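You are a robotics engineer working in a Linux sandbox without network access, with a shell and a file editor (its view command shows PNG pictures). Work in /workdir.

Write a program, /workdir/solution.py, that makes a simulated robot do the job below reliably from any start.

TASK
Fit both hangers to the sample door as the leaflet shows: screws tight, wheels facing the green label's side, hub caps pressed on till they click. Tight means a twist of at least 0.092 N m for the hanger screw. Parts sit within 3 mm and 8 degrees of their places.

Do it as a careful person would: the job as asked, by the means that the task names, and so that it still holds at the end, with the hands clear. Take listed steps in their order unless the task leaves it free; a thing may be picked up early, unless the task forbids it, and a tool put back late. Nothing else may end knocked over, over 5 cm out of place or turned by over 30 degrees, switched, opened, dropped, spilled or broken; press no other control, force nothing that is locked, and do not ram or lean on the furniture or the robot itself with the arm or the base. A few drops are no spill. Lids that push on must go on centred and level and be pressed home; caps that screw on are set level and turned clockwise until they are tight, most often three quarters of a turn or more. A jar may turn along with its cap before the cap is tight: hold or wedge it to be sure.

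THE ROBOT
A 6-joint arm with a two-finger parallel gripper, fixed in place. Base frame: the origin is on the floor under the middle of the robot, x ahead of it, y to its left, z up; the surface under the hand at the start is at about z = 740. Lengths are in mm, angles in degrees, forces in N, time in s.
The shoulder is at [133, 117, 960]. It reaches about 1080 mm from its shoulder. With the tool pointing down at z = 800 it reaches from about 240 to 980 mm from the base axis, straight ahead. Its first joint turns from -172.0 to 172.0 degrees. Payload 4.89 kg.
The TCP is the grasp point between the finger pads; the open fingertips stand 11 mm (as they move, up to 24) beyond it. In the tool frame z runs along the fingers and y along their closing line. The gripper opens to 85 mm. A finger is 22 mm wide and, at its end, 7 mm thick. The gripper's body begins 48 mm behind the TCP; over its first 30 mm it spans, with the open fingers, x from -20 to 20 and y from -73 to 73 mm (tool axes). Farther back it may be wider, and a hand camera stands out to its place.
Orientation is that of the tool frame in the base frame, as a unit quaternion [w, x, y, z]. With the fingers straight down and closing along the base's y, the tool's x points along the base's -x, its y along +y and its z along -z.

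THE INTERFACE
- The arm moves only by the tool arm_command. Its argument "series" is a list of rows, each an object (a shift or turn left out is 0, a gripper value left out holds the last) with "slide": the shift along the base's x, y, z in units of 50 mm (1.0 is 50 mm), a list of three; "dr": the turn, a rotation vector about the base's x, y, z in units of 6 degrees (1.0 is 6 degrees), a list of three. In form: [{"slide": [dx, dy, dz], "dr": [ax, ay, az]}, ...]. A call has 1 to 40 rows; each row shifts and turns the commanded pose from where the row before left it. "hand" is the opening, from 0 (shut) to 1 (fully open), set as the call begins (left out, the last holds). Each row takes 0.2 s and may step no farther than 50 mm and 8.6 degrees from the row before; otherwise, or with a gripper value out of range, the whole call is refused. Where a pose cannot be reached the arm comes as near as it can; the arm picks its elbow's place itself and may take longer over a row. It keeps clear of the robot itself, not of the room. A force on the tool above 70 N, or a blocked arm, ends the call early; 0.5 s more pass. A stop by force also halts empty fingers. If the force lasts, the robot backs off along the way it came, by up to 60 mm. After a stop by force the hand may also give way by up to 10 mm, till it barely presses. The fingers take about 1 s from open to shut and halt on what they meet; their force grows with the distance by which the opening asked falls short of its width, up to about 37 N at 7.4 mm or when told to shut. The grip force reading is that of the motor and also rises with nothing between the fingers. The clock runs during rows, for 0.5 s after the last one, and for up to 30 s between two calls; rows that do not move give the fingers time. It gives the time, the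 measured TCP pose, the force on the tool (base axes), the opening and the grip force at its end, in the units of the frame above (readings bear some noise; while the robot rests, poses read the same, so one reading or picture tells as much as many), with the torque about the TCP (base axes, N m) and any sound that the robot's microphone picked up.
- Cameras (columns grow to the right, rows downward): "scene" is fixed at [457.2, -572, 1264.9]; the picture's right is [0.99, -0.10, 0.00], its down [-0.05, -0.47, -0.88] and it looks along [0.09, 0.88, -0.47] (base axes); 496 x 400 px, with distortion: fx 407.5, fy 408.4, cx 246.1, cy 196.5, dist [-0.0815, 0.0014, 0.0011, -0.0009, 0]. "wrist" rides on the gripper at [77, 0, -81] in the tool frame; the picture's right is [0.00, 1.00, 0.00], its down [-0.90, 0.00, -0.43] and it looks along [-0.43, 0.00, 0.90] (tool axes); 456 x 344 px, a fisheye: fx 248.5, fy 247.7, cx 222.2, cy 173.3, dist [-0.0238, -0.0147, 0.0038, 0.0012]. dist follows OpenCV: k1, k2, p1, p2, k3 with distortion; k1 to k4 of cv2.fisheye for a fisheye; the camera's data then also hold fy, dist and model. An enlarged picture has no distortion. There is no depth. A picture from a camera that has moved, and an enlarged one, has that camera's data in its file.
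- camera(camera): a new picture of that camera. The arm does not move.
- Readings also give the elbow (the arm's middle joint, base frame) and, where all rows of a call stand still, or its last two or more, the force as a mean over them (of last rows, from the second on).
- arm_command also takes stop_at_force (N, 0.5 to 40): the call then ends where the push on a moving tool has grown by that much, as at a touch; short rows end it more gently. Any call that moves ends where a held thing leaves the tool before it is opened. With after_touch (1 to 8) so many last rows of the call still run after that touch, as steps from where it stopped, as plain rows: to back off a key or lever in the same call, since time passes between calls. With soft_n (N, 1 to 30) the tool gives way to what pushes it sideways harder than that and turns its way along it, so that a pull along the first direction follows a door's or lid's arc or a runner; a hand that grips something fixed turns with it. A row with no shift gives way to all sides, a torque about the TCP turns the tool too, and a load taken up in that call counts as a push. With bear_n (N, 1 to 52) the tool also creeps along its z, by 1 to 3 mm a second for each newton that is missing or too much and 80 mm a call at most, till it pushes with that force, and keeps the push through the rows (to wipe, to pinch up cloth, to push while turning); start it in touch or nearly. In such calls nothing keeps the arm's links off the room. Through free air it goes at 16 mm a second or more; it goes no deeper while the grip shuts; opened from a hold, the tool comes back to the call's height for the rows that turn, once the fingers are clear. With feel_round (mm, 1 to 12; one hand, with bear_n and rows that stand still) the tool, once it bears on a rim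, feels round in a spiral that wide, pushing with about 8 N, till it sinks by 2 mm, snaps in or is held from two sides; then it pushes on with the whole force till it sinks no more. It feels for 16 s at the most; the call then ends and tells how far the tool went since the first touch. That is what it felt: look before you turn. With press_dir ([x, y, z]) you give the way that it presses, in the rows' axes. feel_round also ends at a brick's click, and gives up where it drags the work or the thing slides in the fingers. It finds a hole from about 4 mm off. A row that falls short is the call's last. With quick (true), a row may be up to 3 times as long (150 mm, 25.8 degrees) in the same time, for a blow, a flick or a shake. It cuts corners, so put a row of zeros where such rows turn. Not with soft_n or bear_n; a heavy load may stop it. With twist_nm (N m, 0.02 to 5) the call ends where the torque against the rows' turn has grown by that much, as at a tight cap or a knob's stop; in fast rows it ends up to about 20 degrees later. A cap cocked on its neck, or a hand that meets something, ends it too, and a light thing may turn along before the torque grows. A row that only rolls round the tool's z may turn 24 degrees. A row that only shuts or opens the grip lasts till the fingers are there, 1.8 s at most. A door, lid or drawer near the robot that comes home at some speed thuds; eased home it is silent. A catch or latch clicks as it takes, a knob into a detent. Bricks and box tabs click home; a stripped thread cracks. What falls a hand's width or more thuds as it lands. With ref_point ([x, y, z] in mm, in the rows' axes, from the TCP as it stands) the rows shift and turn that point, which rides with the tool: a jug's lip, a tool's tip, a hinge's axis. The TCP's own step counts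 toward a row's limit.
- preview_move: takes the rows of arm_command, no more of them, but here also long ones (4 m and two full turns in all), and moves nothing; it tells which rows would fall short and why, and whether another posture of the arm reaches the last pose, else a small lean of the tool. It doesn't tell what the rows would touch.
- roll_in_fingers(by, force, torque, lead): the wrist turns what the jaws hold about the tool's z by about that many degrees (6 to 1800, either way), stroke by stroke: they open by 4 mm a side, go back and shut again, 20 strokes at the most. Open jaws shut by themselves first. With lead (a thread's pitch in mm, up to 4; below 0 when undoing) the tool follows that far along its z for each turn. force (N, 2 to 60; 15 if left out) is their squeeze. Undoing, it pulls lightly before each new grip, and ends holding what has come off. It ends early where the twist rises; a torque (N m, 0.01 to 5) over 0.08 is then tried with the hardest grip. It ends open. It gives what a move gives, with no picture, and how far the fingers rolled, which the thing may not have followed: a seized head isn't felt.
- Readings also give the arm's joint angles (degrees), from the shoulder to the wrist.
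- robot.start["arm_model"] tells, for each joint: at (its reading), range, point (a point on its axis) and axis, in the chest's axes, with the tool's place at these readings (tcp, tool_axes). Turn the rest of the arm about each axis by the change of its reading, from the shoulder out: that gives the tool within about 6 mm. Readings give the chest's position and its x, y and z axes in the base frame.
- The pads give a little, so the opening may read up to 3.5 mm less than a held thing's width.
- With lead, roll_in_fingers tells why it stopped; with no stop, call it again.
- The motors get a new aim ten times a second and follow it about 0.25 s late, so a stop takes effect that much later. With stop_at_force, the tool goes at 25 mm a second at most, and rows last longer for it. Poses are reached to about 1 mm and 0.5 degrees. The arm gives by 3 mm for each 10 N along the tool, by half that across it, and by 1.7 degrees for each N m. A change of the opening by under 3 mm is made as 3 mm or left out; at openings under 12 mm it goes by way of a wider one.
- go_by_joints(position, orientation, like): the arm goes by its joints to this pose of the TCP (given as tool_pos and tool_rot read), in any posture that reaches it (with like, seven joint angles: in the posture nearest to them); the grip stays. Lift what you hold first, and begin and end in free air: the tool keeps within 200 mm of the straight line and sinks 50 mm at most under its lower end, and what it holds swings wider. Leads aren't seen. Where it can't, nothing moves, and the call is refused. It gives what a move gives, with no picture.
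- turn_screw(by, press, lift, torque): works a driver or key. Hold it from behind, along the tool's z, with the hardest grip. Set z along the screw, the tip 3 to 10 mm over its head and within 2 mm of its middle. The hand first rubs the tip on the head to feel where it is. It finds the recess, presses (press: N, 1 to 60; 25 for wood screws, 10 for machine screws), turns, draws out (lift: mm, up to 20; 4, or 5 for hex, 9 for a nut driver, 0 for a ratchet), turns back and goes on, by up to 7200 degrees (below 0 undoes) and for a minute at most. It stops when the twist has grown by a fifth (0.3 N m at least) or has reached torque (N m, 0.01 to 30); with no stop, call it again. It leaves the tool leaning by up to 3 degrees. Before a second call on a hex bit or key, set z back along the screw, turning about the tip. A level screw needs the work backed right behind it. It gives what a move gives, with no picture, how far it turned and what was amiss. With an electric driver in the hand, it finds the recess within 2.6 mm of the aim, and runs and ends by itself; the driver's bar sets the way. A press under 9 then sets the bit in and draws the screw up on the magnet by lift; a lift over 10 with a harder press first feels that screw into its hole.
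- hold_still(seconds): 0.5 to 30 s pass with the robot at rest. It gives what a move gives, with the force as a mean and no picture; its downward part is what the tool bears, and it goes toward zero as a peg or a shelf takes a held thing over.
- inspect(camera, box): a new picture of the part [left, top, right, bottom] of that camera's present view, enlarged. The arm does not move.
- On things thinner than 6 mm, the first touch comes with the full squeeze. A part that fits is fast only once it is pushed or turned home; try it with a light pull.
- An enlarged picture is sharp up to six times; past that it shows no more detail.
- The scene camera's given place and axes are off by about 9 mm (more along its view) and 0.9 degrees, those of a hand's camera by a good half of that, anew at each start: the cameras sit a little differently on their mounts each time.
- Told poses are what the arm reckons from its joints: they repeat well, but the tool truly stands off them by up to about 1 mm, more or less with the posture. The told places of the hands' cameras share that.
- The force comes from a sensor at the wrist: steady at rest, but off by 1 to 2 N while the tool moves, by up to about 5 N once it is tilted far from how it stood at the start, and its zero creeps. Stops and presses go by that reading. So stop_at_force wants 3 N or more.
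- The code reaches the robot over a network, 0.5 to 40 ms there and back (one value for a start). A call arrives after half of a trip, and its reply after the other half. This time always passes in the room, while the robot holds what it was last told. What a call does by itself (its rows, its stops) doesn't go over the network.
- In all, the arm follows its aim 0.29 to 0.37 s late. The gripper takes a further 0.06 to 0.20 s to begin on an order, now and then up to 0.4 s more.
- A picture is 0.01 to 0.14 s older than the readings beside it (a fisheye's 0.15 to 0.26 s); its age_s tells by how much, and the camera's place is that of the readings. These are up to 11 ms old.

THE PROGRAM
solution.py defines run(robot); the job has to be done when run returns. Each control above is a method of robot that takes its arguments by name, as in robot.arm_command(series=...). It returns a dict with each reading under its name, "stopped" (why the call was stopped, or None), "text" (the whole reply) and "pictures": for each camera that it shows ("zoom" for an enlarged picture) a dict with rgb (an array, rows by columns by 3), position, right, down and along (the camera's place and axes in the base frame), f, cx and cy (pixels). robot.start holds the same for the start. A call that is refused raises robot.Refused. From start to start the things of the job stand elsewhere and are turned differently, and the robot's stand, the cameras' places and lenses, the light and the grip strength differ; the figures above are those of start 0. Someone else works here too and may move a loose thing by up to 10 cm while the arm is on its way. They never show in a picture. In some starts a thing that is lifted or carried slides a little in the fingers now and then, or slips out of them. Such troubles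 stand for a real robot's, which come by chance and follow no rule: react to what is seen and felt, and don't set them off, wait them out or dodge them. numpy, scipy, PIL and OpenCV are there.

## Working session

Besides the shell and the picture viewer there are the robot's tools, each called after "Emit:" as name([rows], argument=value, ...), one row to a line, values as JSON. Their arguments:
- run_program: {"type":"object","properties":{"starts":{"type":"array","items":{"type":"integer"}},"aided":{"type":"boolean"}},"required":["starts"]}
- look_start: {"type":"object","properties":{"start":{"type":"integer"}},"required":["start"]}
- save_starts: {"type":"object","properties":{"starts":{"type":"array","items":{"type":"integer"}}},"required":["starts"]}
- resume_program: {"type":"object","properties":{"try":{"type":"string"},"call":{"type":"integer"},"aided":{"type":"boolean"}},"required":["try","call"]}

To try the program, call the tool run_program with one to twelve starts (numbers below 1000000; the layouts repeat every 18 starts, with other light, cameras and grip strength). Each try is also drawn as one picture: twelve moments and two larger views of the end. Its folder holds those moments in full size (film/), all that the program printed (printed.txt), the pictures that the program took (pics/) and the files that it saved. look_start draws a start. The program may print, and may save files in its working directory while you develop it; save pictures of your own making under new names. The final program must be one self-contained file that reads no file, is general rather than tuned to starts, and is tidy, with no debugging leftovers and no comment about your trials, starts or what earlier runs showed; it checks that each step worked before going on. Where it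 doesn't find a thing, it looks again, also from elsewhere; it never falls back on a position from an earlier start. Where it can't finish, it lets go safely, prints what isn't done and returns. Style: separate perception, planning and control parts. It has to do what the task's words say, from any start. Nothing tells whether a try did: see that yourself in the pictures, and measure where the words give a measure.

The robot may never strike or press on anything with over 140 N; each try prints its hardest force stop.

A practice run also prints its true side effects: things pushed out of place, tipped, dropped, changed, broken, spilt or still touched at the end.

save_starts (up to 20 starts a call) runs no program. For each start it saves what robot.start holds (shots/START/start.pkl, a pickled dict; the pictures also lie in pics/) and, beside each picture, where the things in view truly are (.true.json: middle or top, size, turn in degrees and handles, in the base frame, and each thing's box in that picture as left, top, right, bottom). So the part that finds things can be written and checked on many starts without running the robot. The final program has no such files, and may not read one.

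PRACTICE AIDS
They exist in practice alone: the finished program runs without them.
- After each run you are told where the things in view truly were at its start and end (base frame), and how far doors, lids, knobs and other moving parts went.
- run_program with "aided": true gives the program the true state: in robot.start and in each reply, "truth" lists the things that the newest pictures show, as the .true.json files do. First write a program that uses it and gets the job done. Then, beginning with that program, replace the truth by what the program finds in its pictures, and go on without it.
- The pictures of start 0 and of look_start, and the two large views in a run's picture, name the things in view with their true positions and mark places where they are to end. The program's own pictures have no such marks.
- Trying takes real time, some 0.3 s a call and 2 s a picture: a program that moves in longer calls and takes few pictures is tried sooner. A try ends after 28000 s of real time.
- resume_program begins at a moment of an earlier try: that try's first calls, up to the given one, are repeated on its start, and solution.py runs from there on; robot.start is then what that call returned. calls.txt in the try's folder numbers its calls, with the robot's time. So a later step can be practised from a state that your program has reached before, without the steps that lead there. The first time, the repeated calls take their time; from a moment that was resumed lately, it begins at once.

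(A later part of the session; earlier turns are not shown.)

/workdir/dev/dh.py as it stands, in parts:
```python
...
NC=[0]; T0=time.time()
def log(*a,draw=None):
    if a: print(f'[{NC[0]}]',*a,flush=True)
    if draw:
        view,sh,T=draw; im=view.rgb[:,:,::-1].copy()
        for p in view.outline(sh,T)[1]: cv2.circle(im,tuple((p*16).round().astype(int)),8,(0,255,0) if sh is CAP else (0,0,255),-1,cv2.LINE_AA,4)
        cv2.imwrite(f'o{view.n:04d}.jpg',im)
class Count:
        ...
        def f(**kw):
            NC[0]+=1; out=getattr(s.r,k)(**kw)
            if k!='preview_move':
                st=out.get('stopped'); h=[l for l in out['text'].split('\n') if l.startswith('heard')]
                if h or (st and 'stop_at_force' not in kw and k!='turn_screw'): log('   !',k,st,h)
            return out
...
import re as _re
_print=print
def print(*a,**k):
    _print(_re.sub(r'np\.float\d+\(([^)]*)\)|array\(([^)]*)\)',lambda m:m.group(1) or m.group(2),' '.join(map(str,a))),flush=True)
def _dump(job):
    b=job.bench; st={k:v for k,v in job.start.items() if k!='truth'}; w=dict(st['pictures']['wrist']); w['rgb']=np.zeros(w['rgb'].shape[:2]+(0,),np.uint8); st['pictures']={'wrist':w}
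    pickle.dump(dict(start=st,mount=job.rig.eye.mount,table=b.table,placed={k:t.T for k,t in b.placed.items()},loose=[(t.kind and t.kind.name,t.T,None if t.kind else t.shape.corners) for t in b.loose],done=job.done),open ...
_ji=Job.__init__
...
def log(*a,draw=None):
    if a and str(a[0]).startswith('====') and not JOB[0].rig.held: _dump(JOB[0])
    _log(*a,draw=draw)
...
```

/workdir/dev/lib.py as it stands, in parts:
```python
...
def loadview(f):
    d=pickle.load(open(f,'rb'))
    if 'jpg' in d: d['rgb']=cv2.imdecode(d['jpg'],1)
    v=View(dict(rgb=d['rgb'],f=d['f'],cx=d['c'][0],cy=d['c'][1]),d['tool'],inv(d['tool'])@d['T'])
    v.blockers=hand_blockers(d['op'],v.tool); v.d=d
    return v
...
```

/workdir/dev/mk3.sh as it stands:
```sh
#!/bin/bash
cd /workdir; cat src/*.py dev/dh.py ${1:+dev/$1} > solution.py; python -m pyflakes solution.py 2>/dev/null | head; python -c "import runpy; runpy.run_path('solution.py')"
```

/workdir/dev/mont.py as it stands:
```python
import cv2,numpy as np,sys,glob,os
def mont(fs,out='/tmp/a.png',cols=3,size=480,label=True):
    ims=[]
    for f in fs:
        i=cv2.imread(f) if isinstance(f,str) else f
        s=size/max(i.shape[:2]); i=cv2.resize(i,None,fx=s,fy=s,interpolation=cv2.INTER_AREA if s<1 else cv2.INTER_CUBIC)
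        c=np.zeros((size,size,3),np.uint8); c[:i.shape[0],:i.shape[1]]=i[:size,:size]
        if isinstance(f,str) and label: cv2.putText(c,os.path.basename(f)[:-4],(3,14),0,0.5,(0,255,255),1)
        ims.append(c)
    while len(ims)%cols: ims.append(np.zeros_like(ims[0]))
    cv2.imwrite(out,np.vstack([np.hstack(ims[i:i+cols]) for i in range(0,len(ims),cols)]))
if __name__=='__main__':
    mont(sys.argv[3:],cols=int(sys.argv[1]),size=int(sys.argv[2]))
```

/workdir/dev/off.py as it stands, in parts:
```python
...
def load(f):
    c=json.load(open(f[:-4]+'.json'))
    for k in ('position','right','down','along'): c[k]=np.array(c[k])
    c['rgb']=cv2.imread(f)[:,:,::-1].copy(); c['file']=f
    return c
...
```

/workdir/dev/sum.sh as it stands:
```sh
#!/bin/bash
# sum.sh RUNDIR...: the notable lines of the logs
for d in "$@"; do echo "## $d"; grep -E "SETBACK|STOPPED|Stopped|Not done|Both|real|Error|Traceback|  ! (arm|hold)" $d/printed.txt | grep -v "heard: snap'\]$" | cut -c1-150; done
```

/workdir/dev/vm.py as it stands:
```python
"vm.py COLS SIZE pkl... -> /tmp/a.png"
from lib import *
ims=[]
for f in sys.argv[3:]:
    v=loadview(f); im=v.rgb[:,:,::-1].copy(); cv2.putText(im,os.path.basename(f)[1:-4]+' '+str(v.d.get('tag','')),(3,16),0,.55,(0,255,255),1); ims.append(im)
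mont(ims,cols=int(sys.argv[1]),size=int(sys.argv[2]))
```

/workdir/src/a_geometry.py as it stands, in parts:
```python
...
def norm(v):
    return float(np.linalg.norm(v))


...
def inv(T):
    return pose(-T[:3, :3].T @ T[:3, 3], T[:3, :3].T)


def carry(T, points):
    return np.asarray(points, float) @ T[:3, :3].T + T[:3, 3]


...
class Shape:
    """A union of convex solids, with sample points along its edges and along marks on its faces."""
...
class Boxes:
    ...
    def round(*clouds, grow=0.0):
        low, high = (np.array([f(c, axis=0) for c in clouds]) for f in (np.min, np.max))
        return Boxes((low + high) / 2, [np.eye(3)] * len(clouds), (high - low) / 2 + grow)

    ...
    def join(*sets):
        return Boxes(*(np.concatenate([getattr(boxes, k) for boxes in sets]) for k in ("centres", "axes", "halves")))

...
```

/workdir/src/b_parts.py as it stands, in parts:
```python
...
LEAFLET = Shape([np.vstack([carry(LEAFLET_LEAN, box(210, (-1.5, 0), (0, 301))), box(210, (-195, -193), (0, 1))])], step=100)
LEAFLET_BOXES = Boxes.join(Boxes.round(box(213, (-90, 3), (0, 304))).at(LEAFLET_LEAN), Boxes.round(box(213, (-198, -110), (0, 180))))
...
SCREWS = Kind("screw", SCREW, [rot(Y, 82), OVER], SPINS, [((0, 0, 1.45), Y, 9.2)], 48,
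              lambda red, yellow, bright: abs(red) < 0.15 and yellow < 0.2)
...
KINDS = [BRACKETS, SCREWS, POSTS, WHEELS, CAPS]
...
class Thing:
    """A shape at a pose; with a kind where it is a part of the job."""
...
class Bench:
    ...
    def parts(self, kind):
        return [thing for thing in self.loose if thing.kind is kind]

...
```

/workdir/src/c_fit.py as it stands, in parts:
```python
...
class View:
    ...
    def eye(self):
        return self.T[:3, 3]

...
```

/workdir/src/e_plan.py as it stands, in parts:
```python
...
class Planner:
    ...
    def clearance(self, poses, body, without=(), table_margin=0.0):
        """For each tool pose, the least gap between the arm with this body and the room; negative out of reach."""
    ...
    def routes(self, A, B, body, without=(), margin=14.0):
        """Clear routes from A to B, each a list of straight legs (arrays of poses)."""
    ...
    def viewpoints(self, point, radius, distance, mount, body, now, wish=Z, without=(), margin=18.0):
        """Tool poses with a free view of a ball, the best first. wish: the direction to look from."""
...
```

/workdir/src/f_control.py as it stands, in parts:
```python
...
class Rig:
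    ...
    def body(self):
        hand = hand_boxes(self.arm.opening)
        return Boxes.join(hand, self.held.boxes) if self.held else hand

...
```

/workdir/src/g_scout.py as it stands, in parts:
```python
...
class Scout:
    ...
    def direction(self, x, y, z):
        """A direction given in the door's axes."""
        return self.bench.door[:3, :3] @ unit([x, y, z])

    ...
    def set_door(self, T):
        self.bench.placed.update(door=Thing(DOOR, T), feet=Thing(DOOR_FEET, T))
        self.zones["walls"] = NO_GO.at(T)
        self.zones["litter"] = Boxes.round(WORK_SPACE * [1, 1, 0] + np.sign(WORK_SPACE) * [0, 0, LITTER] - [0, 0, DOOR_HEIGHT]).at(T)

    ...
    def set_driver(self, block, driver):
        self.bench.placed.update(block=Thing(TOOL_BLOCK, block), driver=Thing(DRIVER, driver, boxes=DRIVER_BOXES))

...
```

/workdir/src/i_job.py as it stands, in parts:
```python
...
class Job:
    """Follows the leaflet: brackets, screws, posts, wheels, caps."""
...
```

Emit:
run_program(starts=[0,1,3,5])

```text
start 0: the program ran to its end; ended at 1519 s after 989 calls; force stops 0; side effects: none; picture: runs/043_start0/film.png
truly, at the start (base frame, mm): hanger bracket middle [578.0, 464.0, 753.0], turned 155.0 degrees; axle post middle [796.0, 518.0, 755.0], turned 99.0 degrees; nylon wheel middle [649.0, 615.0, 745.0], turned -91.0 degrees; hanger bracket middle [592.0, 227.0, 753.0], turned -94.0 degrees; axle post middle [582.0, 323.0, 755.0], turned -138.0 degrees; nylon wheel middle [767.0, 451.0, 745.0], turned 10.0 degrees; hanger screw middle [497.0, -36.0, 743.0], turned -115.0 degrees; hanger screw middle [476.0, 311.0, 743.0], turned 75.0 degrees; hanger screw middle [550.0, -101.0, 743.0], turned 173.0 degrees; hub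 cap middle [841.0, 152.0, 745.0], turned 164.0 degrees; screw block middle [620.0, -10.0, 750.0], turned -90.0 degrees; rubber door stop middle [635.0, -210.0, 750.0], turned -90.0 degrees; fittings box lid flap middle [627.0, -323.0, 741.0], turned to 0.0 degrees (shut 90.0, open 0.0); electric cross screwdriver middle [856.0, -28.0, 899.0], turned -73.0 degrees; pull handle middle [760.0, -210.0, 750.0], turned -2.0 degrees; fittings box left lid wing middle [511.0, -411.0, 741.0], turned to 0.0 degrees (shut 90.0, open 0.0)
truly, at the end (base frame, mm): hanger bracket middle [685.0, 375.0, 855.0], turned -90.0 degrees; axle post middle [674.0, 145.0, 872.0], turned -90.0 degrees; nylon wheel middle [671.0, 145.0, 888.0], turned 90.0 degrees; hanger bracket middle [685.0, 145.0, 855.0], turned -90.0 degrees; axle post middle [673.0, 375.0, 872.0], turned -90.0 degrees; nylon wheel middle [671.0, 375.0, 888.0], turned 90.0 degrees; hanger screw middle [685.0, 347.0, 839.0], turned -137.0 degrees; hanger screw middle [685.0, 403.0, 839.0], turned 161.0 degrees; hub cap middle [660.0, 375.0, 889.0], turned -90.0 degrees; hanger screw middle [685.0, 173.0, 839.0], turned -2.0 degrees; hanger screw middle [685.0, 117.0, 839.0], turned -140.0 degrees; hub cap middle [660.0, 145.0, 889.0], turned -90.0 degrees; screw block middle [620.0, -10.0, 750.0], turned -90.0 degrees; electric cross screwdriver middle [857.0, -29.0, 899.0], turned -73.0 degrees; way bar (green end pushed in: it drives in; red: o middle [852.0, -29.0, 848.0], slid to 5.0 (shut -5.0, open 5.0); electric cross screwdriver shaft middle [856.0, -27.0, 795.0], turned to -9131.4 degrees (shut 0.0, open 360.0)
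truly, parts that move: fittings box lid flap turns from 90 (shut) to 0 (open) degrees: 0 at the start, 0 to 0 on the way, 0 at the end; fittings box left lid wing turns from 90 (shut) to 0 (open) degrees: 0 at the start, 0 to 0 on the way, 0 at the end; way bar (green end pushed in: it drives in; red: o slides from -5 (shut) to 5 (open) mm: 5 at the start, 5 to 5 on the way, 5 at the end; electric cross screwdriver shaft turns from 0 (shut) to 360 (open) degrees: -0 at the start, -9131.4 to -0 on the way, -9131.4 at the end; fittings box lid turns from 90 (shut) to 0 (open) degrees: 0 at the start, 0 to 0 on the way, 0 at the end
6] 0 [(0.04, 0.0), (0.03, -0.1), (0.03, -0.1)]
[852] in hand [0.8 0.8 0.8] 0 [(-0.01, -0.0), (-0.02, -0.1), (-0.02, -0.1)]
[852] host [ 0.01 -0.01 -0.87] [  0.64 359.75] q [31.3, 34.5, 0.0, 115.8, 198.1, 114.4, 20.8]
[862] touch (0, 0) 3 short 6.14 [-6.14  0.14  0.09] [-0.1  -0.21  0.23] [-2.37 -0.9   1.55]
[864] touch (0, 0) 5 short 5.84 [-5.84  0.04  0.29] [-0.1  -0.21  0.23] [-3.69 -1.19  2.5 ]
[865] on rim [-5.81  0.13  0.4 ] [-0.13 -0.24  0.22] [ 0.78 83.01]
[873] touch (0, 0) 3 short 1.74 [-1.74  0.14  0.49] [-0.05  0.05 -0.13] [-3.22 -0.75  2.03]
[880] poke [-0.94 -0.38 -0.48] [ -0.01 -52.    -0.02] [-0.74 -0.56  0.67]
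[893] pressed [3.56 0.92 0.72] [-60.6  -5.9  18.2] []
[899] check left cap 0.76 short 2.4 [-1.97  0.5   0.3 ] [-0.01 -3.09  0.06]
[905] poke [ 1.07 -0.38  0.22] [ -0.01 -28.    -0.02] [-0.65 -0.28  0.59]
[908]    ! arm_command None ['heard: snap']
[908] pressed [2.37 0.12 0.72] [-14.3  -2.5   5.8] ['heard: snap']
[914] check left cap 0.76 short 1.36 [-1.35  0.37  0.  ] [ 0.01  0.01 -0.05]
[914] ==== install right cap
[923] lie cap [(131, 0.78), (11, 0.36), (73, 0.69)]
[923] holds cap [-108. -156.  -96.] 88 {'lean': 38, 'az': -134, 'camup': True, 'w': 16, 'op': 28.0, 'cost': 1.7} staging None
[928] last look [ 0.13 -0.05  0.  ] 0.0 [ 0.76 96.75]
[934] table -0.13 rise 1.35
[936] gripped 15.6 [-0.04 -0.08 -0.24]
[939] in hand [0.85 0.85 0.85] 0 [(0.24, -0.0), (0.21, -0.5), (0.33, 1.3)]
[949] in hand [0.81 0.81 0.81] 0 [(-0.0, 0.0), (-0.03, -0.4), (-0.03, -0.4)]
[949] host [ 0.01  0.02 -1.26] [  0.6 358.8] q [1.5, 26.1, 0.0, 137.0, 215.1, 90.9, 0.9]
[952] touch (0, 0) 3 short 5.55 [-5.55  0.72  0.34] [ 0.1   0.05 -0.18] [-3.71 -1.93  2.13]
[954] touch (0, 0) 5 short 4.95 [-4.95  0.52  0.94] [ 0.1   0.05 -0.18] [-4.11 -0.65  2.92]
[955] on rim [-4.96  0.46  0.91] [ 0.11  0.07 -0.18] [ 0.79 83.04]
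[962] touch (0, 0) 3 short 5.95 [-5.95 -0.68  0.24] [ 0.16 -0.21  0.22] [-3.14 -0.38  2.62]
[964] touch (0, 0) 5 short 5.75 [-5.75 -0.28  0.34] [ 0.16 -0.21  0.22] [-2.95 -0.77  2.37]
[965] on rim [-5.73 -0.17  0.43] [ 0.14 -0.19  0.18] [ 0.8  83.04]
[971] touch (1, 0) 3 short 1.05 [-1.05 -0.44  0.37] [ 0.16 -0.1   0.22] [-2.35 -0.82  1.84]
[978] poke [-0.35 -0.21  0.31] [ -0.01 -52.    -0.02] [-0.72 -0.14  0.65]
[983]    ! arm_command None ['heard: snap']
[983] pressed [2.95 0.09 0.51] [-20.   -1.4   9.1] ['heard: snap']
[989] check right cap 0.76 short 0.99 [-0.96  0.63  0.01] [ 0.02 -0.17  0.11]
Both hangers are fitted.
[989] real 1068 cpu 86

start 1: the program ran to its end; ended at 993 s after 697 calls; force stops 0; side effects: none; picture: runs/043_start1/film.png
truly, at the start (base frame, mm): hanger bracket middle [673.0, 639.0, 753.0], turned 60.0 degrees; axle post middle [779.0, 337.0, 755.0], turned -132.0 degrees; nylon wheel middle [601.0, 457.0, 745.0], turned -41.0 degrees; hanger bracket middle [590.0, 377.0, 753.0], turned -145.0 degrees; axle post middle [502.0, 483.0, 755.0], turned 8.0 degrees; nylon wheel middle [646.0, 232.0, 745.0], turned -78.0 degrees; hanger screw middle [527.0, 242.0, 743.0], turned 82.0 degrees; hanger screw middle [845.0, 23.0, 743.0], turned 108.0 degrees; hub cap middle [693.0, 329.0, 745.0], turned 100.0 degrees; hanger screw middle [636.0, 123.0, 744.0], turned -175.0 degrees; hanger screw middle [577.0, 82.0, 743.0], turned -178.0 degrees; hub cap middle [672.0, 281.0, 745.0], turned -19.0 degrees; screw block middle [670.0, 40.0, 750.0], turned -90.0 degrees; electric cross screwdriver middle [844.0, 138.0, 899.0], turned -86.0 degrees; way bar (green end pushed in: it drives in; red: o middle [839.0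, 137.0, 848.0], slid to 5.0 (shut -5.0, open 5.0); electric cross screwdriver shaft middle [844.0, 138.0, 795.0], turned to -0.0 degrees (shut 0.0, open 360.0)
truly, at the end (base frame, mm): hanger bracket middle [735.0, 195.0, 855.0], turned -90.0 degrees; axle post middle [779.0, 337.0, 755.0], turned -132.0 degrees; nylon wheel middle [601.0, 457.0, 745.0], turned -41.0 degrees; hanger bracket middle [735.0, 425.0, 855.0], turned -90.0 degrees; axle post middle [502.0, 483.0, 755.0], turned 8.0 degrees; nylon wheel middle [646.0, 232.0, 745.0], turned -78.0 degrees; hanger screw middle [527.0, 242.0, 743.0], turned 82.0 degrees; hanger screw middle [845.0, 23.0, 743.0], turned 108.0 degrees; hub cap middle [693.0, 329.0, 745.0], turned 100.0 degrees; hanger screw middle [636.0, 123.0, 744.0], turned -175.0 degrees; hanger screw middle [577.0, 82.0, 743.0], turned -178.0 degrees; hub cap middle [672.0, 281.0, 745.0], turned -19.0 degrees; electric cross screwdriver middle [844.0, 138.0, 899.0], turned -86.0 degrees; way bar (green end pushed in: it drives in; red: o middle [839.0, 137.0, 848.0], slid to 5.0 (shut -5.0, open 5.0); electric cross screwdriver shaft middle [844.0, 138.0, 795.0], turned to -0.0 degrees (shut 0.0, open 360.0); tool block middle [845.0, 138.0, 775.0], turned -86.0 degrees
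truly, parts that move: way bar (green end pushed in: it drives in; red: o slides from -5 (shut) to 5 (open) mm: 5 at the start, 5 to 5 on the way, 5 at the end; electric cross screwdriver shaft turns from 0 (shut) to 360 (open) degrees: -0 at the start, -0 to -0 on the way, -0 at the end
25.8 [ 0.35 -0.   -0.01]
[601] in hand [0.65 0.67 0.67] 0 [(0.07, 0.0), (-0.07, -0.7), (-0.11, -2.3)]
[618] lie bracket [(-69, 0.24), (332, 0.74), (57, 0.38), (-16, 0.27)]
[618] holds bracket [365. 165. -91.] 0 [] staging ({'lean': 45, 'az': -60, 'camup': False, 'w': 26, 'op': 38.0, 'cost': 5.8}, [549.57, 735.33, 739.97], 0.0)
[622] last look [ 0.17 -0.22  0.  ] -0.5 [  0.8  460.26]
[632] table 0.28 rise 1.69
[634] gripped 25.8 [0.1  0.47 0.17]
[637] in hand [0.47 0.52 0.53] 1 [(-0.27, 0.0), (-0.18, 2.5), (-0.22, 2.7)]
[654] lie bracket [(545, 0.8), (-7, 0.29), (-18, 0.28), (-13, 0.28)]
[654] holds bracket [425. 184. -88.] 42 {'lean': 0, 'az': -180, 'camup': True, 'w': 26, 'op': 38.0, 'cost': 0.0} staging None
[658] last look [ 0.22 -0.22  0.  ] 0.0 [  0.77 462.98]
[664] gripped 25.8 [0.   0.32 0.42]
[667] in hand [0.73 0.75 0.75] 0 [(0.02, -0.0), (-0.04, -1.2), (-0.04, -1.2)]
[677] in hand [0.67 0.7  0.7 ] 1 [(-0.03, 0.0), (-0.22, -1.5), (-0.22, -1.5)]
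[677] host [0.15 0.37 0.08] [   0.7  1397.73] q [5.2, 33.9, 0.0, 82.1, 116.1, 90.2, 5.4]
[691] touch (0, 0) 3 short 0.8 [ 0.19 -0.27  0.8 ] [-0.02  0.29 -0.11] [-0.31  0.6   0.82]
[697] check right bracket 0.75 short 0.8 [0.07 0.68 0.39] [ 0.52 -0.3  -0.02]
[697] ==== install left bracket's left screw
[697] SETBACK a screw cannot be seen from near None []
[697] ==== install left bracket's left screw
[697] SETBACK a screw cannot be seen from near None []
[697] ==== install left bracket's left screw
[697] SETBACK a screw cannot be seen from near None []
[697] ==== install left bracket's left screw
[697] SETBACK a screw cannot be seen from near None []
[697] ==== install left bracket's left screw
[697] SETBACK a screw cannot be seen from near None []
[697] ==== install left bracket's left screw
[697] SETBACK a screw cannot be seen from near None []
[697] ==== install left bracket's left screw
[697] SETBACK a screw cannot be seen from near None []
[697] ==== install left bracket's left screw
[697] SETBACK a screw cannot be seen from near None []
[697] ==== install left bracket's left screw
[697] SETBACK a screw cannot be seen from near None []
[697] ==== install left bracket's left screw
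[697] SETBACK a screw cannot be seen from near None []
Stopped: the left bracket's left screw could not be fitted.
Not done: left bracket's left screw, left bracket's right screw, right bracket's left screw, right bracket's right screw, left post, right post, left wheel, right wheel, left cap, right cap.
[697] real 634 cpu 123

start 3: the program ran to its end; ended at 1020 s after 631 calls; force stops 0; side effects: hg tools power is still touched; picture: runs/043_start3/film.png
truly, at the start (base frame, mm): hanger bracket middle [832.0, 405.0, 753.0], turned -67.0 degrees; axle post middle [581.0, 395.0, 755.0], turned 73.0 degrees; nylon wheel middle [736.0, 505.0, 745.0], turned -74.0 degrees; hanger bracket middle [646.0, 269.0, 753.0], turned 80.0 degrees; axle post middle [682.0, 557.0, 755.0], turned 96.0 degrees; nylon wheel middle [564.0, 47.0, 745.0], turned 156.0 degrees; hanger screw middle [567.0, 201.0, 743.0], turned -174.0 degrees; hanger screw middle [590.0, 143.0, 743.0], turned 70.0 degrees; hub cap middle [517.0, 135.0, 745.0], turned 73.0 degrees; hanger screw middle [610.0, 34.0, 743.0], turned 123.0 degrees; hanger screw middle [579.0, 306.0, 743.0], turned -115.0 degrees; hub cap middle [646.0, 382.0, 745.0], turned -36.0 degrees
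truly, at the end (base frame, mm): hanger bracket middle [735.0, 375.0, 855.0], turned -90.0 degrees; axle post middle [581.0, 395.0, 755.0], turned 73.0 degrees; hanger bracket middle [735.0, 145.0, 855.0], turned 89.0 degrees; nylon wheel middle [564.0, 47.0, 745.0], turned 156.0 degrees; hanger screw middle [735.0, 347.0, 839.0], turned -108.0 degrees; hanger screw middle [735.0, 173.0, 839.0], turned 41.0 degrees; hub cap middle [517.0, 135.0, 745.0], turned 73.0 degrees; hanger screw middle [735.0, 117.0, 839.0], turned -155.0 degrees; hub cap middle [646.0, 382.0, 745.0], turned -36.0 degrees; electric cross screwdriver middle [814.0, 27.0, 961.0], turned -118.0 degrees; way bar (green end pushed in: it drives in; red: o middle [809.0, 30.0, 910.0], slid to 5.0 (shut -5.0, open 5.0); electric cross screwdriver shaft middle [812.0, 27.0, 857.0], turned to -21962.9 degrees (shut 0.0, open 360.0); tool block middle [809.0, 28.0, 775.0], turned -119.0 degrees; screw block middle [670.0, -10.0, 750.0], turned -90.0 degrees; pull handle middle [810.0, -210.0, 750.0], turned -2.0 degrees; rubber door stop middle [685.0, -210.0, 750.0], turned -90.0 degrees
truly, parts that move: way bar (green end pushed in: it drives in; red: o slides from -5 (shut) to 5 (open) mm: 5 at the start, 5 to 5 on the way, 5 at the end; electric cross screwdriver shaft turns from 0 (shut) to 360 (open) degrees: -0 at the start, -21962.9 to -0 on the way, -21962.9 at the end; fittings box lid flap turns from 90 (shut) to 0 (open) degrees: 0 at the start, 0 to 0 on the way, 0 at the end
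1), (-0.01, -0.1)]
[479] touch (0, 0) 3 short -0.04 [ 0.35 -0.06 -0.04] [ 0.05  0.07 -0.22] [ 2.94 -1.16 -0.09]
[485] check right bracket's right screw 0.67 short -0.6 [-0.02 -0.1  -0.62] [ 0.24 -0.17 -0.  ]
[485] ==== drive
[489] driver [808.41  30.   746.33] 151.8328535838807 [810.02  29.87 740.83] 151.61448648106503
[494] driver top [-0.52 -0.62  0.  ] [ 0.    0.   -0.83] [  0.83 369.33]
[502] driver in hand [  2.42   1.2  205.05] [-0.38  0.61 -0.12] [  0.74 147.28]
[507]    ! turn_screw the twist has grown ['heard: click']
[507] driven 21.4 the twist has grown ['heard: click'] [ -7.34  -0.73 -21.38] [ 0.05 -1.62  1.09]
[509] twist 0.42 1 [0.01, -0.02, 0.15]
[514] driver in hand [  2.69   1.35 204.83] [-0.03  0.09 -0.25] [  0.74 151.07]
[517]    ! turn_screw the twist has grown ['heard: click']
[517] driven 20.9 the twist has grown ['heard: click'] [ -4.53   0.03 -20.86] [-0.07 -0.94  0.87]
[519] twist 0.19 1 [-0.04, 0.0, 0.06]
[524] driver in hand [  3.07   1.23 204.69] [0.03 0.13 0.03] [  0.75 151.48]
[526]    ! turn_screw the twist has grown ['heard: click']
[526] driven 20.9 the twist has grown ['heard: click'] [ -3.33   1.41 -20.92] [-0.23 -0.69  1.15]
[528] twist 0.42 1 [-0.09, -0.03, 0.14]
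[533] driver in hand [  3.79   1.17 204.69] [0.02 0.23 0.07] [  0.74 152.45]
[535]    ! turn_screw the twist has grown ['heard: click']
[535] driven 21.2 the twist has grown ['heard: click'] [ -3.63   1.95 -21.22] [-0.34 -0.8   1.38]
[537] twist 0.4 1 [-0.01, -0.04, 0.15]
[542] driver in hand [  7.04   0.54 200.83] [0.2  1.26 0.02] [  0.62 152.33]
[543] block [-0.39 -1.1   0.  ] [  0.79 388.82]
[554] driver down (0, 0) 5 14.5 [-0.72 -0.31 -1.8 ]
[556] driver down (0, 0) 8 14.5 [-0.79  0.09 -1.52]
[565] driver down (1, 0) 5 68.2 [ 0.55 -0.33 -2.21]
[567] driver down (1, 0) 8 68.2 [ 0.48 -0.3  -3.1 ]
[575] driver down (-1, 0) 5 14.4 [-0.59  0.5  -1.6 ]
[577] driver down (-1, 0) 8 14.4 [-0.55  0.2  -1.63]
[581] driver down (0, 1) 5 14.5 [ 0.55  0.19 -2.09]
[583] driver down (0, 1) 8 14.5 [-0.38  0.05 -1.94]
[599] driver down (0, -1) 5 22.7 [-0.98 -0.71 -3.38]
[601] driver down (0, -1) 8 14.5 [-1.07 -1.01 -1.37]
[610] driver down (2, 0) 5 68.1 [ 0.36  1.16 -2.74]
[612] driver down (2, 0) 8 14.3 [-0.3   1.45 -1.96]
[628] driver down (-2, 0) 5 13.9 [-0.38  0.39 -1.6 ]
[630] driver down (-2, 0) 8 13.9 [-0.43  0.2  -1.74]
Stopped: the driver does not go into its block.
Not done: left post, right post, left wheel, right wheel, left cap, right cap.
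[631] real 726 cpu 79

start 5: the program ran to its end; ended at 604 s after 438 calls; force stops 0; side effects: none; picture: runs/043_start5/film.png
truly, at the start (base frame, mm): hanger bracket middle [946.0, -264.0, 753.0], turned -26.0 degrees; axle post middle [655.0, -238.0, 755.0], turned 2.0 degrees; nylon wheel middle [697.0, -442.0, 745.0], turned 26.0 degrees; hanger bracket middle [859.0, -326.0, 753.0], turned -16.0 degrees; axle post middle [768.0, 2.0, 755.0], turned -130.0 degrees; nylon wheel middle [737.0, -85.0, 745.0], turned 68.0 degrees; hanger screw middle [507.0, -230.0, 743.0], turned 136.0 degrees; hanger screw middle [476.0, -387.0, 743.0], turned 84.0 degrees; hub cap middle [445.0, -448.0, 745.0], turned 107.0 degrees; hanger screw middle [606.0, -403.0, 743.0], turned 118.0 degrees; hanger screw middle [561.0, -306.0, 744.0], turned -131.0 degrees; hub cap middle [787.0, -141.0, 745.0], turned -62.0 degrees
truly, at the end (base frame, mm): hanger bracket middle [856.0, -184.0, 855.0], turned 45.0 degrees; axle post middle [655.0, -238.0, 755.0], turned 2.0 degrees; nylon wheel middle [697.0, -442.0, 745.0], turned 26.0 degrees; hanger bracket middle [693.0, -346.0, 855.0], turned 45.0 degrees; axle post middle [768.0, 2.0, 755.0], turned -130.0 degrees; nylon wheel middle [737.0, -85.0, 745.0], turned 68.0 degrees; hanger screw middle [476.0, -387.0, 743.0], turned 84.0 degrees; hub cap middle [445.0, -448.0, 745.0], turned 107.0 degrees; hanger screw middle [606.0, -403.0, 743.0], turned 118.0 degrees; screw block middle [538.0, -410.0, 750.0], turned -135.0 degrees; way bar (green end pushed in: it drives in; red: o middle [601.0, -526.0, 848.0], slid to 5.0 (shut -5.0, open 5.0); electric cross screwdriver shaft middle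 [605.0, -529.0, 795.0], turned to -0.0 degrees (shut 0.0, open 360.0); electric cross screwdriver middle [604.0, -529.0, 899.0], turned -133.0 degrees; tool block middle [605.0, -529.0, 775.0], turned -133.0 degrees; rubber door stop middle [407.0, -562.0, 750.0], turned -135.0 degrees; pull handle middle [495.0, -650.0, 750.0], turned -47.0 degrees
truly, parts that move: way bar (green end pushed in: it drives in; red: o slides from -5 (shut) to 5 (open) mm: 5 at the start, 5 to 5 on the way, 5 at the end; electric cross screwdriver shaft turns from 0 (shut) to 360 (open) degrees: -0 at the start, -0 to -0 on the way, -0 at the end; fittings box lid flap turns from 90 (shut) to 0 (open) degrees: 0 at the start, 0 to 0 on the way, 0 at the end; fittings box lid turns from 90 (shut) to 0 (open) degrees: 0 at the start, 0 to 0 on the way, 0 at the end; fittings box left lid wing turns from 90 (shut) to 0 (open) degrees: 0 at the start, 0 to 0 on the way, 0 at the end; fittings box left back ear turns from 90 (shut) to 0 (open) degrees: 0 at the start, 0 to 0 on the way, 0 at the end
 [ 0.42  0.02 -0.16] [  0.69 462.24] q [-12.1, 56.5, 0.0, 44.5, 99.2, 115.9, 93.4]
[342] touch (0, 0) 3 short 0.5 [0.16 0.34 0.5 ] [ 0.18 -0.21 -0.3 ] [ 1.36 -2.    0.33]
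[348] check left bracket's left screw 0.68 short -0.13 [ 0.09  0.09 -0.13] [-0.01  0.01  0.  ]
[348] ==== install left bracket's right screw
[357] lie screw [(34, 0.47), (-6, 0.26)]
[357] holds screw [-217.   22.  -98.] 0 [] staging None
[357] SETBACK the hand cannot get at a screw None []
[357] ==== install left bracket's right screw
[366] lie screw [(36, 0.49), (-6, 0.26)]
[366] holds screw [-217.   23.  -98.] 0 [] staging None
[366] SETBACK the hand cannot get at a screw None []
[366] ==== install left bracket's right screw
[375] lie screw [(38, 0.49), (-7, 0.26)]
[375] holds screw [-217.   23.  -98.] 0 [] staging None
[375] SETBACK the hand cannot get at a screw None []
[375] ==== install left bracket's right screw
[384] lie screw [(42, 0.51), (-6, 0.26)]
[384] holds screw [-217.   23.  -98.] 0 [] staging None
[384] SETBACK the hand cannot get at a screw None []
[384] ==== install left bracket's right screw
[393] lie screw [(41, 0.51), (-6, 0.26)]
[393] holds screw [-217.   23.  -98.] 0 [] staging None
[393] SETBACK the hand cannot get at a screw None []
[393] ==== install left bracket's right screw
[402] lie screw [(37, 0.49), (-7, 0.26)]
[402] holds screw [-217.   23.  -98.] 0 [] staging None
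[402] SETBACK the hand cannot get at a screw None []
[402] ==== install left bracket's right screw
[411] lie screw [(40, 0.51), (-6, 0.26)]
[411] holds screw [-217.   23.  -98.] 0 [] staging None
[411] SETBACK the hand cannot get at a screw None []
[411] ==== install left bracket's right screw
[420] lie screw [(42, 0.51), (-6, 0.27)]
[420] holds screw [-217.   23.  -98.] 0 [] staging None
[420] SETBACK the hand cannot get at a screw None []
[420] ==== install left bracket's right screw
[429] lie screw [(44, 0.52), (-6, 0.26)]
[429] holds screw [-217.   23.  -98.] 0 [] staging None
[429] SETBACK the hand cannot get at a screw None []
[429] ==== install left bracket's right screw
[438] lie screw [(44, 0.52), (-5, 0.27)]
[438] holds screw [-217.   23.  -98.] 0 [] staging None
[438] SETBACK the hand cannot get at a screw None []
Stopped: the left bracket's right screw could not be fitted.
Not done: left bracket's left screw, left bracket's right screw, right bracket's left screw, right bracket's right screw, left post, right post, left wheel, right wheel, left cap, right cap.
[438] real 392 cpu 73
```

```bash
cd /workdir; grep -v "identify\|examined\|scan" runs/043_start1/printed.txt | cut -c1-170 | head -120 | awk 'NR<=95'
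```

```text
[59] calibrated 11 [  3.69   2.84 -14.3 ] [734.76 310.41 841.77] [-0.03 -0.04 90.03] [0.7  0.71 0.81 0.78 0.78 0.78 0.8  0.81 0.7  0.71 0.72]
[63] driver [843.03 138.51 745.47] 3.910328853537308 [844.59 139.06 739.97] 4.167912744165054
[113] ==== install left bracket
[122] lie bracket [(522, 0.76), (-48, 0.24), (-14, 0.28), (25, 0.34)]
[122] holds bracket [ 68. 145. -88.] 68 {'lean': 0, 'az': -180, 'camup': True, 'w': 26, 'op': 38.0, 'cost': 0.0} staging None
[127] last look [ 0.01 -0.1   0.  ] 0.1 [  0.81 464.01]
[133] gripped 25.8 [ 0.37 -0.17  0.53]
[136] in hand [0.77 0.77 0.77] 0 [(-0.05, 0.0), (-0.05, -0.4), (-0.26, -1.3)]
[145] in hand [0.67 0.69 0.69] 0 [(-0.12, -0.0), (-0.29, -1.5), (-0.31, -1.5)]
[145] host [ 0.01 -0.08  0.01] [   0.71 1428.68] q [22.6, 47.0, 0.0, 59.1, 106.0, 90.1, 22.8]
[152] touch (0, 0) 3 short 0.19 [ 0.15 -0.18  0.19] [-0.23  0.11 -0.14] [ 0.92  0.48 -0.14]
[158] check left bracket 0.73 short 1.04 [0.07 0.02 0.61] [-0.56 -0.28 -0.44]
[158] ==== install right bracket
[167] lie bracket [(544, 0.77), (49, 0.36), (3, 0.3), (-24, 0.26)]
[167] holds bracket [329.  62. -88.] 48 {'lean': 0, 'az': -180, 'camup': True, 'w': 26, 'op': 38.0, 'cost': 0.0} staging None
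[171] last look [ 0.1  -0.59  0.  ] 0.1 [  0.8  463.95]
[179] gripped 25.8 [0.27 0.22 0.12]
[182] in hand [0.77 0.78 0.78] 0 [(0.05, 0.0), (0.07, -0.7), (0.07, -0.7)]
[184]    ! arm_command stopped in row 8: the held thing left the tool; the commanded pose is now the measured one ['heard: thud']
[184] SETBACK a move was cut short stopped in row 8: the held thing left the tool; the commanded pose is now the measured one ['heard: thud']
[186] ==== install right bracket
[200] lie bracket [(-89, 0.22), (325, 0.73), (-21, 0.27), (-51, 0.22)]
[200] holds bracket [315.  33. -91.] 0 [] staging ({'lean': 0, 'az': 40, 'camup': True, 'w': 26, 'op': 38.0, 'cost': 0.4}, [636.47, 595.37, 753.31], 0.0)
[205] last look [-0.4   0.36  0.  ] -0.0 [  0.75 372.41]
[215] table 0.04 rise 2.02
[217] gripped 25.8 [-0.1  -0.05 -0.02]
[220] in hand [0.66 0.67 0.68] 0 [(0.53, 0.0), (0.48, -0.4), (0.45, -2.0)]
[237] lie bracket [(-75, 0.23), (311, 0.72), (-23, 0.27), (-64, 0.2)]
[237] holds bracket [285.  86. -91.] 0 [] staging ({'lean': 0, 'az': -5, 'camup': True, 'w': 26, 'op': 38.0, 'cost': 0.0}, [596.46, 635.36, 753.31], 0.0)
[241] last look [-0.21  0.1   0.  ] -0.0 [  0.72 372.21]
[245] table -0.06 rise 2.02
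[247] gripped 25.8 [ 0.07 -0.2   0.08]
[250] in hand [0.65 0.66 0.68] 0 [(-0.0, -0.0), (-0.05, -0.3), (-0.09, -2.3)]
[267] lie bracket [(-74, 0.23), (309, 0.72), (-21, 0.27), (-65, 0.2)]
[267] holds bracket [325. 125. -91.] 0 [] staging ({'lean': 0, 'az': -1, 'camup': True, 'w': 26, 'op': 38.0, 'cost': 0.0}, [556.44, 675.34, 753.31], 0.0)
[271] last look [-0.36  0.16  0.  ] -0.1 [  0.7  372.29]
[276] table 0.14 rise 2.02
[278] gripped 25.8 [-0.03 -0.1  -0.12]
[281] in hand [0.61 0.65 0.65] 1 [(-0.3, -0.0), (-0.44, -2.4), (-0.44, -2.4)]
[298] lie bracket [(-70, 0.24), (303, 0.71), (12, 0.32), (-64, 0.2)]
[298] holds bracket [366. 165. -91.] 0 [] staging ({'lean': 0, 'az': -2, 'camup': True, 'w': 26, 'op': 38.0, 'cost': 0.0}, [598.22, 641.94, 753.31], 0.0)
[302] last look [-0.39 -0.14  0.  ] -0.1 [  0.72 372.34]
[307] table 0.04 rise 2.02
[309] gripped 25.8 [-0.17  0.1   0.18]
[312] in hand [0.64 0.65 0.66] 0 [(-0.39, 0.0), (-0.52, -0.6), (-0.55, -2.6)]
[329] lie bracket [(-81, 0.23), (340, 0.74), (-3, 0.3), (-35, 0.24)]
[329] holds bracket [325. 124. -91.] 0 [] staging ({'lean': 0, 'az': -31, 'camup': True, 'w': 26, 'op': 38.0, 'cost': 0.0}, [638.24, 601.95, 753.31], 0.0)
[333] last look [-0.08 -0.04  0.  ] 0.0 [  0.74 372.26]
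[338] table -0.26 rise 2.02
[340] gripped 25.8 [ 0.07 -0.4   0.38]
[343] in hand [0.69 0.7  0.7 ] 0 [(-0.39, -0.0), (-0.46, -1.0), (-0.46, -1.0)]
[360] lie bracket [(-78, 0.23), (324, 0.72), (31, 0.34), (-49, 0.22)]
[360] holds bracket [285.  85. -91.] 0 [] staging ({'lean': 0, 'az': -24, 'camup': True, 'w': 26, 'op': 38.0, 'cost': 0.0}, [596.46, 635.36, 753.31], 0.0)
[364] last look [-0.55  0.08  0.  ] 0.0 [  0.73 372.2 ]
[369] table -0.06 rise 2.02
[371] gripped 25.8 [-0.11 -0.45  0.28]
[374] in hand [0.68 0.68 0.69] 0 [(0.37, -0.0), (0.31, -0.4), (0.29, -1.1)]
[382] SETBACK a bracket cannot be laid right None ['heard: thud']
[382] ==== install right bracket
[391] lie bracket [(37, 0.33), (308, 0.72), (5, 0.31), (-65, 0.2)]
[391] holds bracket [326. 126. -91.] 0 [] staging ({'lean': 0, 'az': -2, 'camup': True, 'w': 26, 'op': 38.0, 'cost': 0.0}, [556.44, 675.34, 753.31], 0.0)
[395] last look [-0.4   0.17  0.  ] -0.1 [  0.72 372.25]
[399] table 0.04 rise 2.02
[401] gripped 25.8 [-0.01 -0.03  0.28]
[402]    ! arm_command stopped in row 7: the held thing left the tool; the commanded pose is now the measured one []
[403] SETBACK a bracket slipped None ['heard: thud']
[405] ==== install right bracket
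[419] lie bracket [(-74, 0.23), (312, 0.73), (-21, 0.27), (-65, 0.2)]
[419] holds bracket [318. 130. -91.] 0 [] staging ({'lean': 0, 'az': 2, 'camup': True, 'w': 26, 'op': 38.0, 'cost': 0.0}, [582.79, 595.34, 753.31], 0.0)
[424] last look [-0.06  0.1   0.  ] -0.1 [  0.71 372.15]
[431] table 0.24 rise 2.02
[433] gripped 25.8 [-0.69  0.17 -0.11]
[436] in hand [0.23 0.23 0.69] 2 [(0.57, -0.0), (0.58, 0.1), (2.43, -1.1)]
[454] lie bracket [(-22, 0.28), (381, 0.77), (3, 0.3), (-52, 0.22)]
[454] holds bracket [286. 162. -91.] 0 [] staging ({'lean': 0, 'az': 179, 'camup': True, 'w': 26, 'op': 38.0, 'cost': 0.0}, [596.46, 635.36, 753.31], 0.0)
[459] last look [ 0.06 -0.05  0.  ] 0.1 [  0.72 371.82]
[463] table 0.14 rise 2.02
[465] gripped 25.8 [0.37 0.38 0.18]
[466]    ! arm_command stopped in row 8: the held thing left the tool; the commanded pose is now the measured one []
[467] SETBACK a bracket slipped None ['heard: thud']
[469] ==== install right bracket
[483] lie bracket [(-12, 0.29), (379, 0.77), (-3, 0.3), (-71, 0.19)]
[483] holds bracket [286. 165. -91.] 0 [] staging ({'lean': 0, 'az': 169, 'camup': True, 'w': 26, 'op': 38.0, 'cost': 0.0}, [596.46, 635.36, 753.31], 0.0)
[489] last look [ 0.27 -0.12  0.  ] 0.1 [  0.7  372.07]
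[494] table -0.06 rise 2.02
[496] gripped 25.8 [0.09 0.56 0.48]
[499] in hand [0.64 0.65 0.69] 0 [(0.64, -0.0), (0.62, -0.1), (0.57, -2.0)]
[517] lie bracket [(46, 0.34), (314, 0.73), (-18, 0.27), (-61, 0.21)]
[517] holds bracket [326. 126. -91.] 0 [] staging ({'lean': 0, 'az': -1, 'camup': True, 'w': 26, 'op': 38.0, 'cost': 0.0}, [556.44, 675.34, 753.31], 0.0)
[521] last look [-0.41 -0.17  0.  ] -0.1 [  0.72 372.14]
[528] table 0.34 rise 2.02
[530] gripped 25.8 [-0.51  0.22 -0.01]
[533] in hand [0.27 0.52 0.69] 2 [(-0.36, -0.0), (1.51, 4.8), (1.3, -1.5)]
[550] lie bracket [(-81, 0.23), (311, 0.73), (-28, 0.26), (-64, 0.2)]
[550] holds bracket [365. 165. -91.] 0 [] staging ({'lean': 0, 'az': -173, 'camup': True, 'w': 26, 'op': 38.0, 'cost': 0.0}, [598.22, 641.94, 753.31], 0.0)
```

```bash
cd /workdir
python - <<'E'
p='dev/dh.py'; s=open(p).read()
s=s.replace("""    if a: print(f'[{NC[0]}]',*a,flush=True)
""","""    if a:
        with open('log.txt','a') as f: f.write(_re.sub(r'np\\.float\\d+\\(([^)]*)\\)|array\\(([^)]*)\\)',lambda m:m.group(1) or m.group(2),' '.join(map(str,(f'[{NC[0]}]',)+a)))+'\\n')
""")
a=s.index("_print=print"); b=s.index("def _dump")
s=s[:a]+s[b:]
s=s.replace("done=job.done),open","done=job.done,now={k:v for k,v in job.rig.arm.now.items() if k!='pictures'}),open")
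open(p,'w').write(s)
E
sed -i 's/printed.txt/log.txt $d\/printed.txt -hs/' dev/sum.sh
cat >> dev/lib.py <<'E'
class Fake:
    class Refused(Exception): pass
def state(f,view=None):
    d=pickle.load(open(f,'rb')); r=Fake(); r.start=d['start']; job=Job(r); b=job.bench; K={k.name:k for k in KINDS}
    job.rig.eye.mount=d['mount']; b.table=d['table']; P=d['placed']; job.scout.set_door(P['door']); job.scout.set_driver(P['block'],P['driver'])
    b.placed['leaflet']=Thing(LEAFLET,P['leaflet'],boxes=LEAFLET_BOXES); job.done=d['done']
    for s in job.sites:
        if s.name in P: b.placed[s.name]=Thing(s.kind.shape,P[s.name],s.kind)
    b.loose=[Thing(K[k].shape,T,K[k]) if k else Thing(Shape([c],step=100),T) for k,T,c in d['loose']]
    if 'now' in d: job.rig.arm.now=d['now']
    if view:
        v=loadview(view); q=Rotation.from_matrix(v.tool[:3,:3]).as_quat(); job.rig.arm.now=dict(tool_pos=v.tool[:3,3],tool_rot=q[[3,0,1,2]],opening=v.d['op'])
    return job
def listing(job):
    D=job.bench.door
    for t in job.bench.loose: print(t.kind.name if t.kind else np.ptp(t.shape.corners,axis=0).round(),carry(inv(D),t.middle)[:2].round(),end='; ')
    print()
E
cd dev; cat > l12.py <<'E'
from lib import *
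job=state('../runs/043_start1/s0697.pkl','../runs/043_start1/v0697.pkl'); rig=job.rig; P=rig.planner; listing(job)
near=carry(job.bench.door,job.sites[2].place[:3,3]); part=min(job.bench.parts(SCREWS),key=lambda t:norm(t.middle-near)); print(part.middle, rig.arm.T[:3,3], P.clearance([rig.arm.T],rig.body()))
vp=list(P.viewpoints(part.middle,part.shape.radius,290,rig.eye.sight,rig.body(),rig.arm.T,job.scout.direction(0,.1,1),[part])); print(len(vp))
for T in vp[:60:5]: print(T[:3,3],next(P.routes(rig.arm.T,T,rig.body()),None) is not None)
job=state('../runs/043_start5/s0357.pkl','../runs/043_start5/v0357.pkl'); listing(job)
E
python l12.py; python vm.py 3 330 ../runs/043_start5/v035[3-7].pkl; cp /tmp/a.png /tmp/b.png;  python mont.py 3 330 ../runs/043_start3/o0533.jpg ../runs/043_start3/o0542.jpg ../runs/043_start3/o0543.jpg; python -c "
import cv2,numpy as np; cv2.imwrite('/tmp/a.png',np.vstack([cv2.imread('/tmp/b.png'),cv2.imread('/tmp/a.png')]))"
```

```text
post [173. 233.]; screw [-66. 208.]; wheel [147. 134.]; wheel [-78.  89.]; screw [-184.   99.]; cap [-29.  63.]; cap [20. 42.]; [114.  45.  30.] [-270.   66.]; screw [ 16. -61.]; post [ 28. -44.]; screw [-286. -111.]; screw [-225.  158.]; [ 23. 123.  27.] [-472.  -76.]; [40. 44. 30.] [-471.   50.]; 
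[795.47 326.49 750.02] [723.6 201.1 983.9] [32.]
0
post [184. 193.]; wheel [101. 153.]; cap [96. 78.]; post [-66. 103.]; wheel [-180.  -70.]; [14.  9. 12.] [-169.  211.]; screw [-217.   22.]; [105.  49.  30.] [-268.   64.]; screw [-298.  125.]; cap [-363.  103.]; [ 24. 127.  29.] [-471.  -78.]; [44. 39. 30.] [-471.   48.]; 
```

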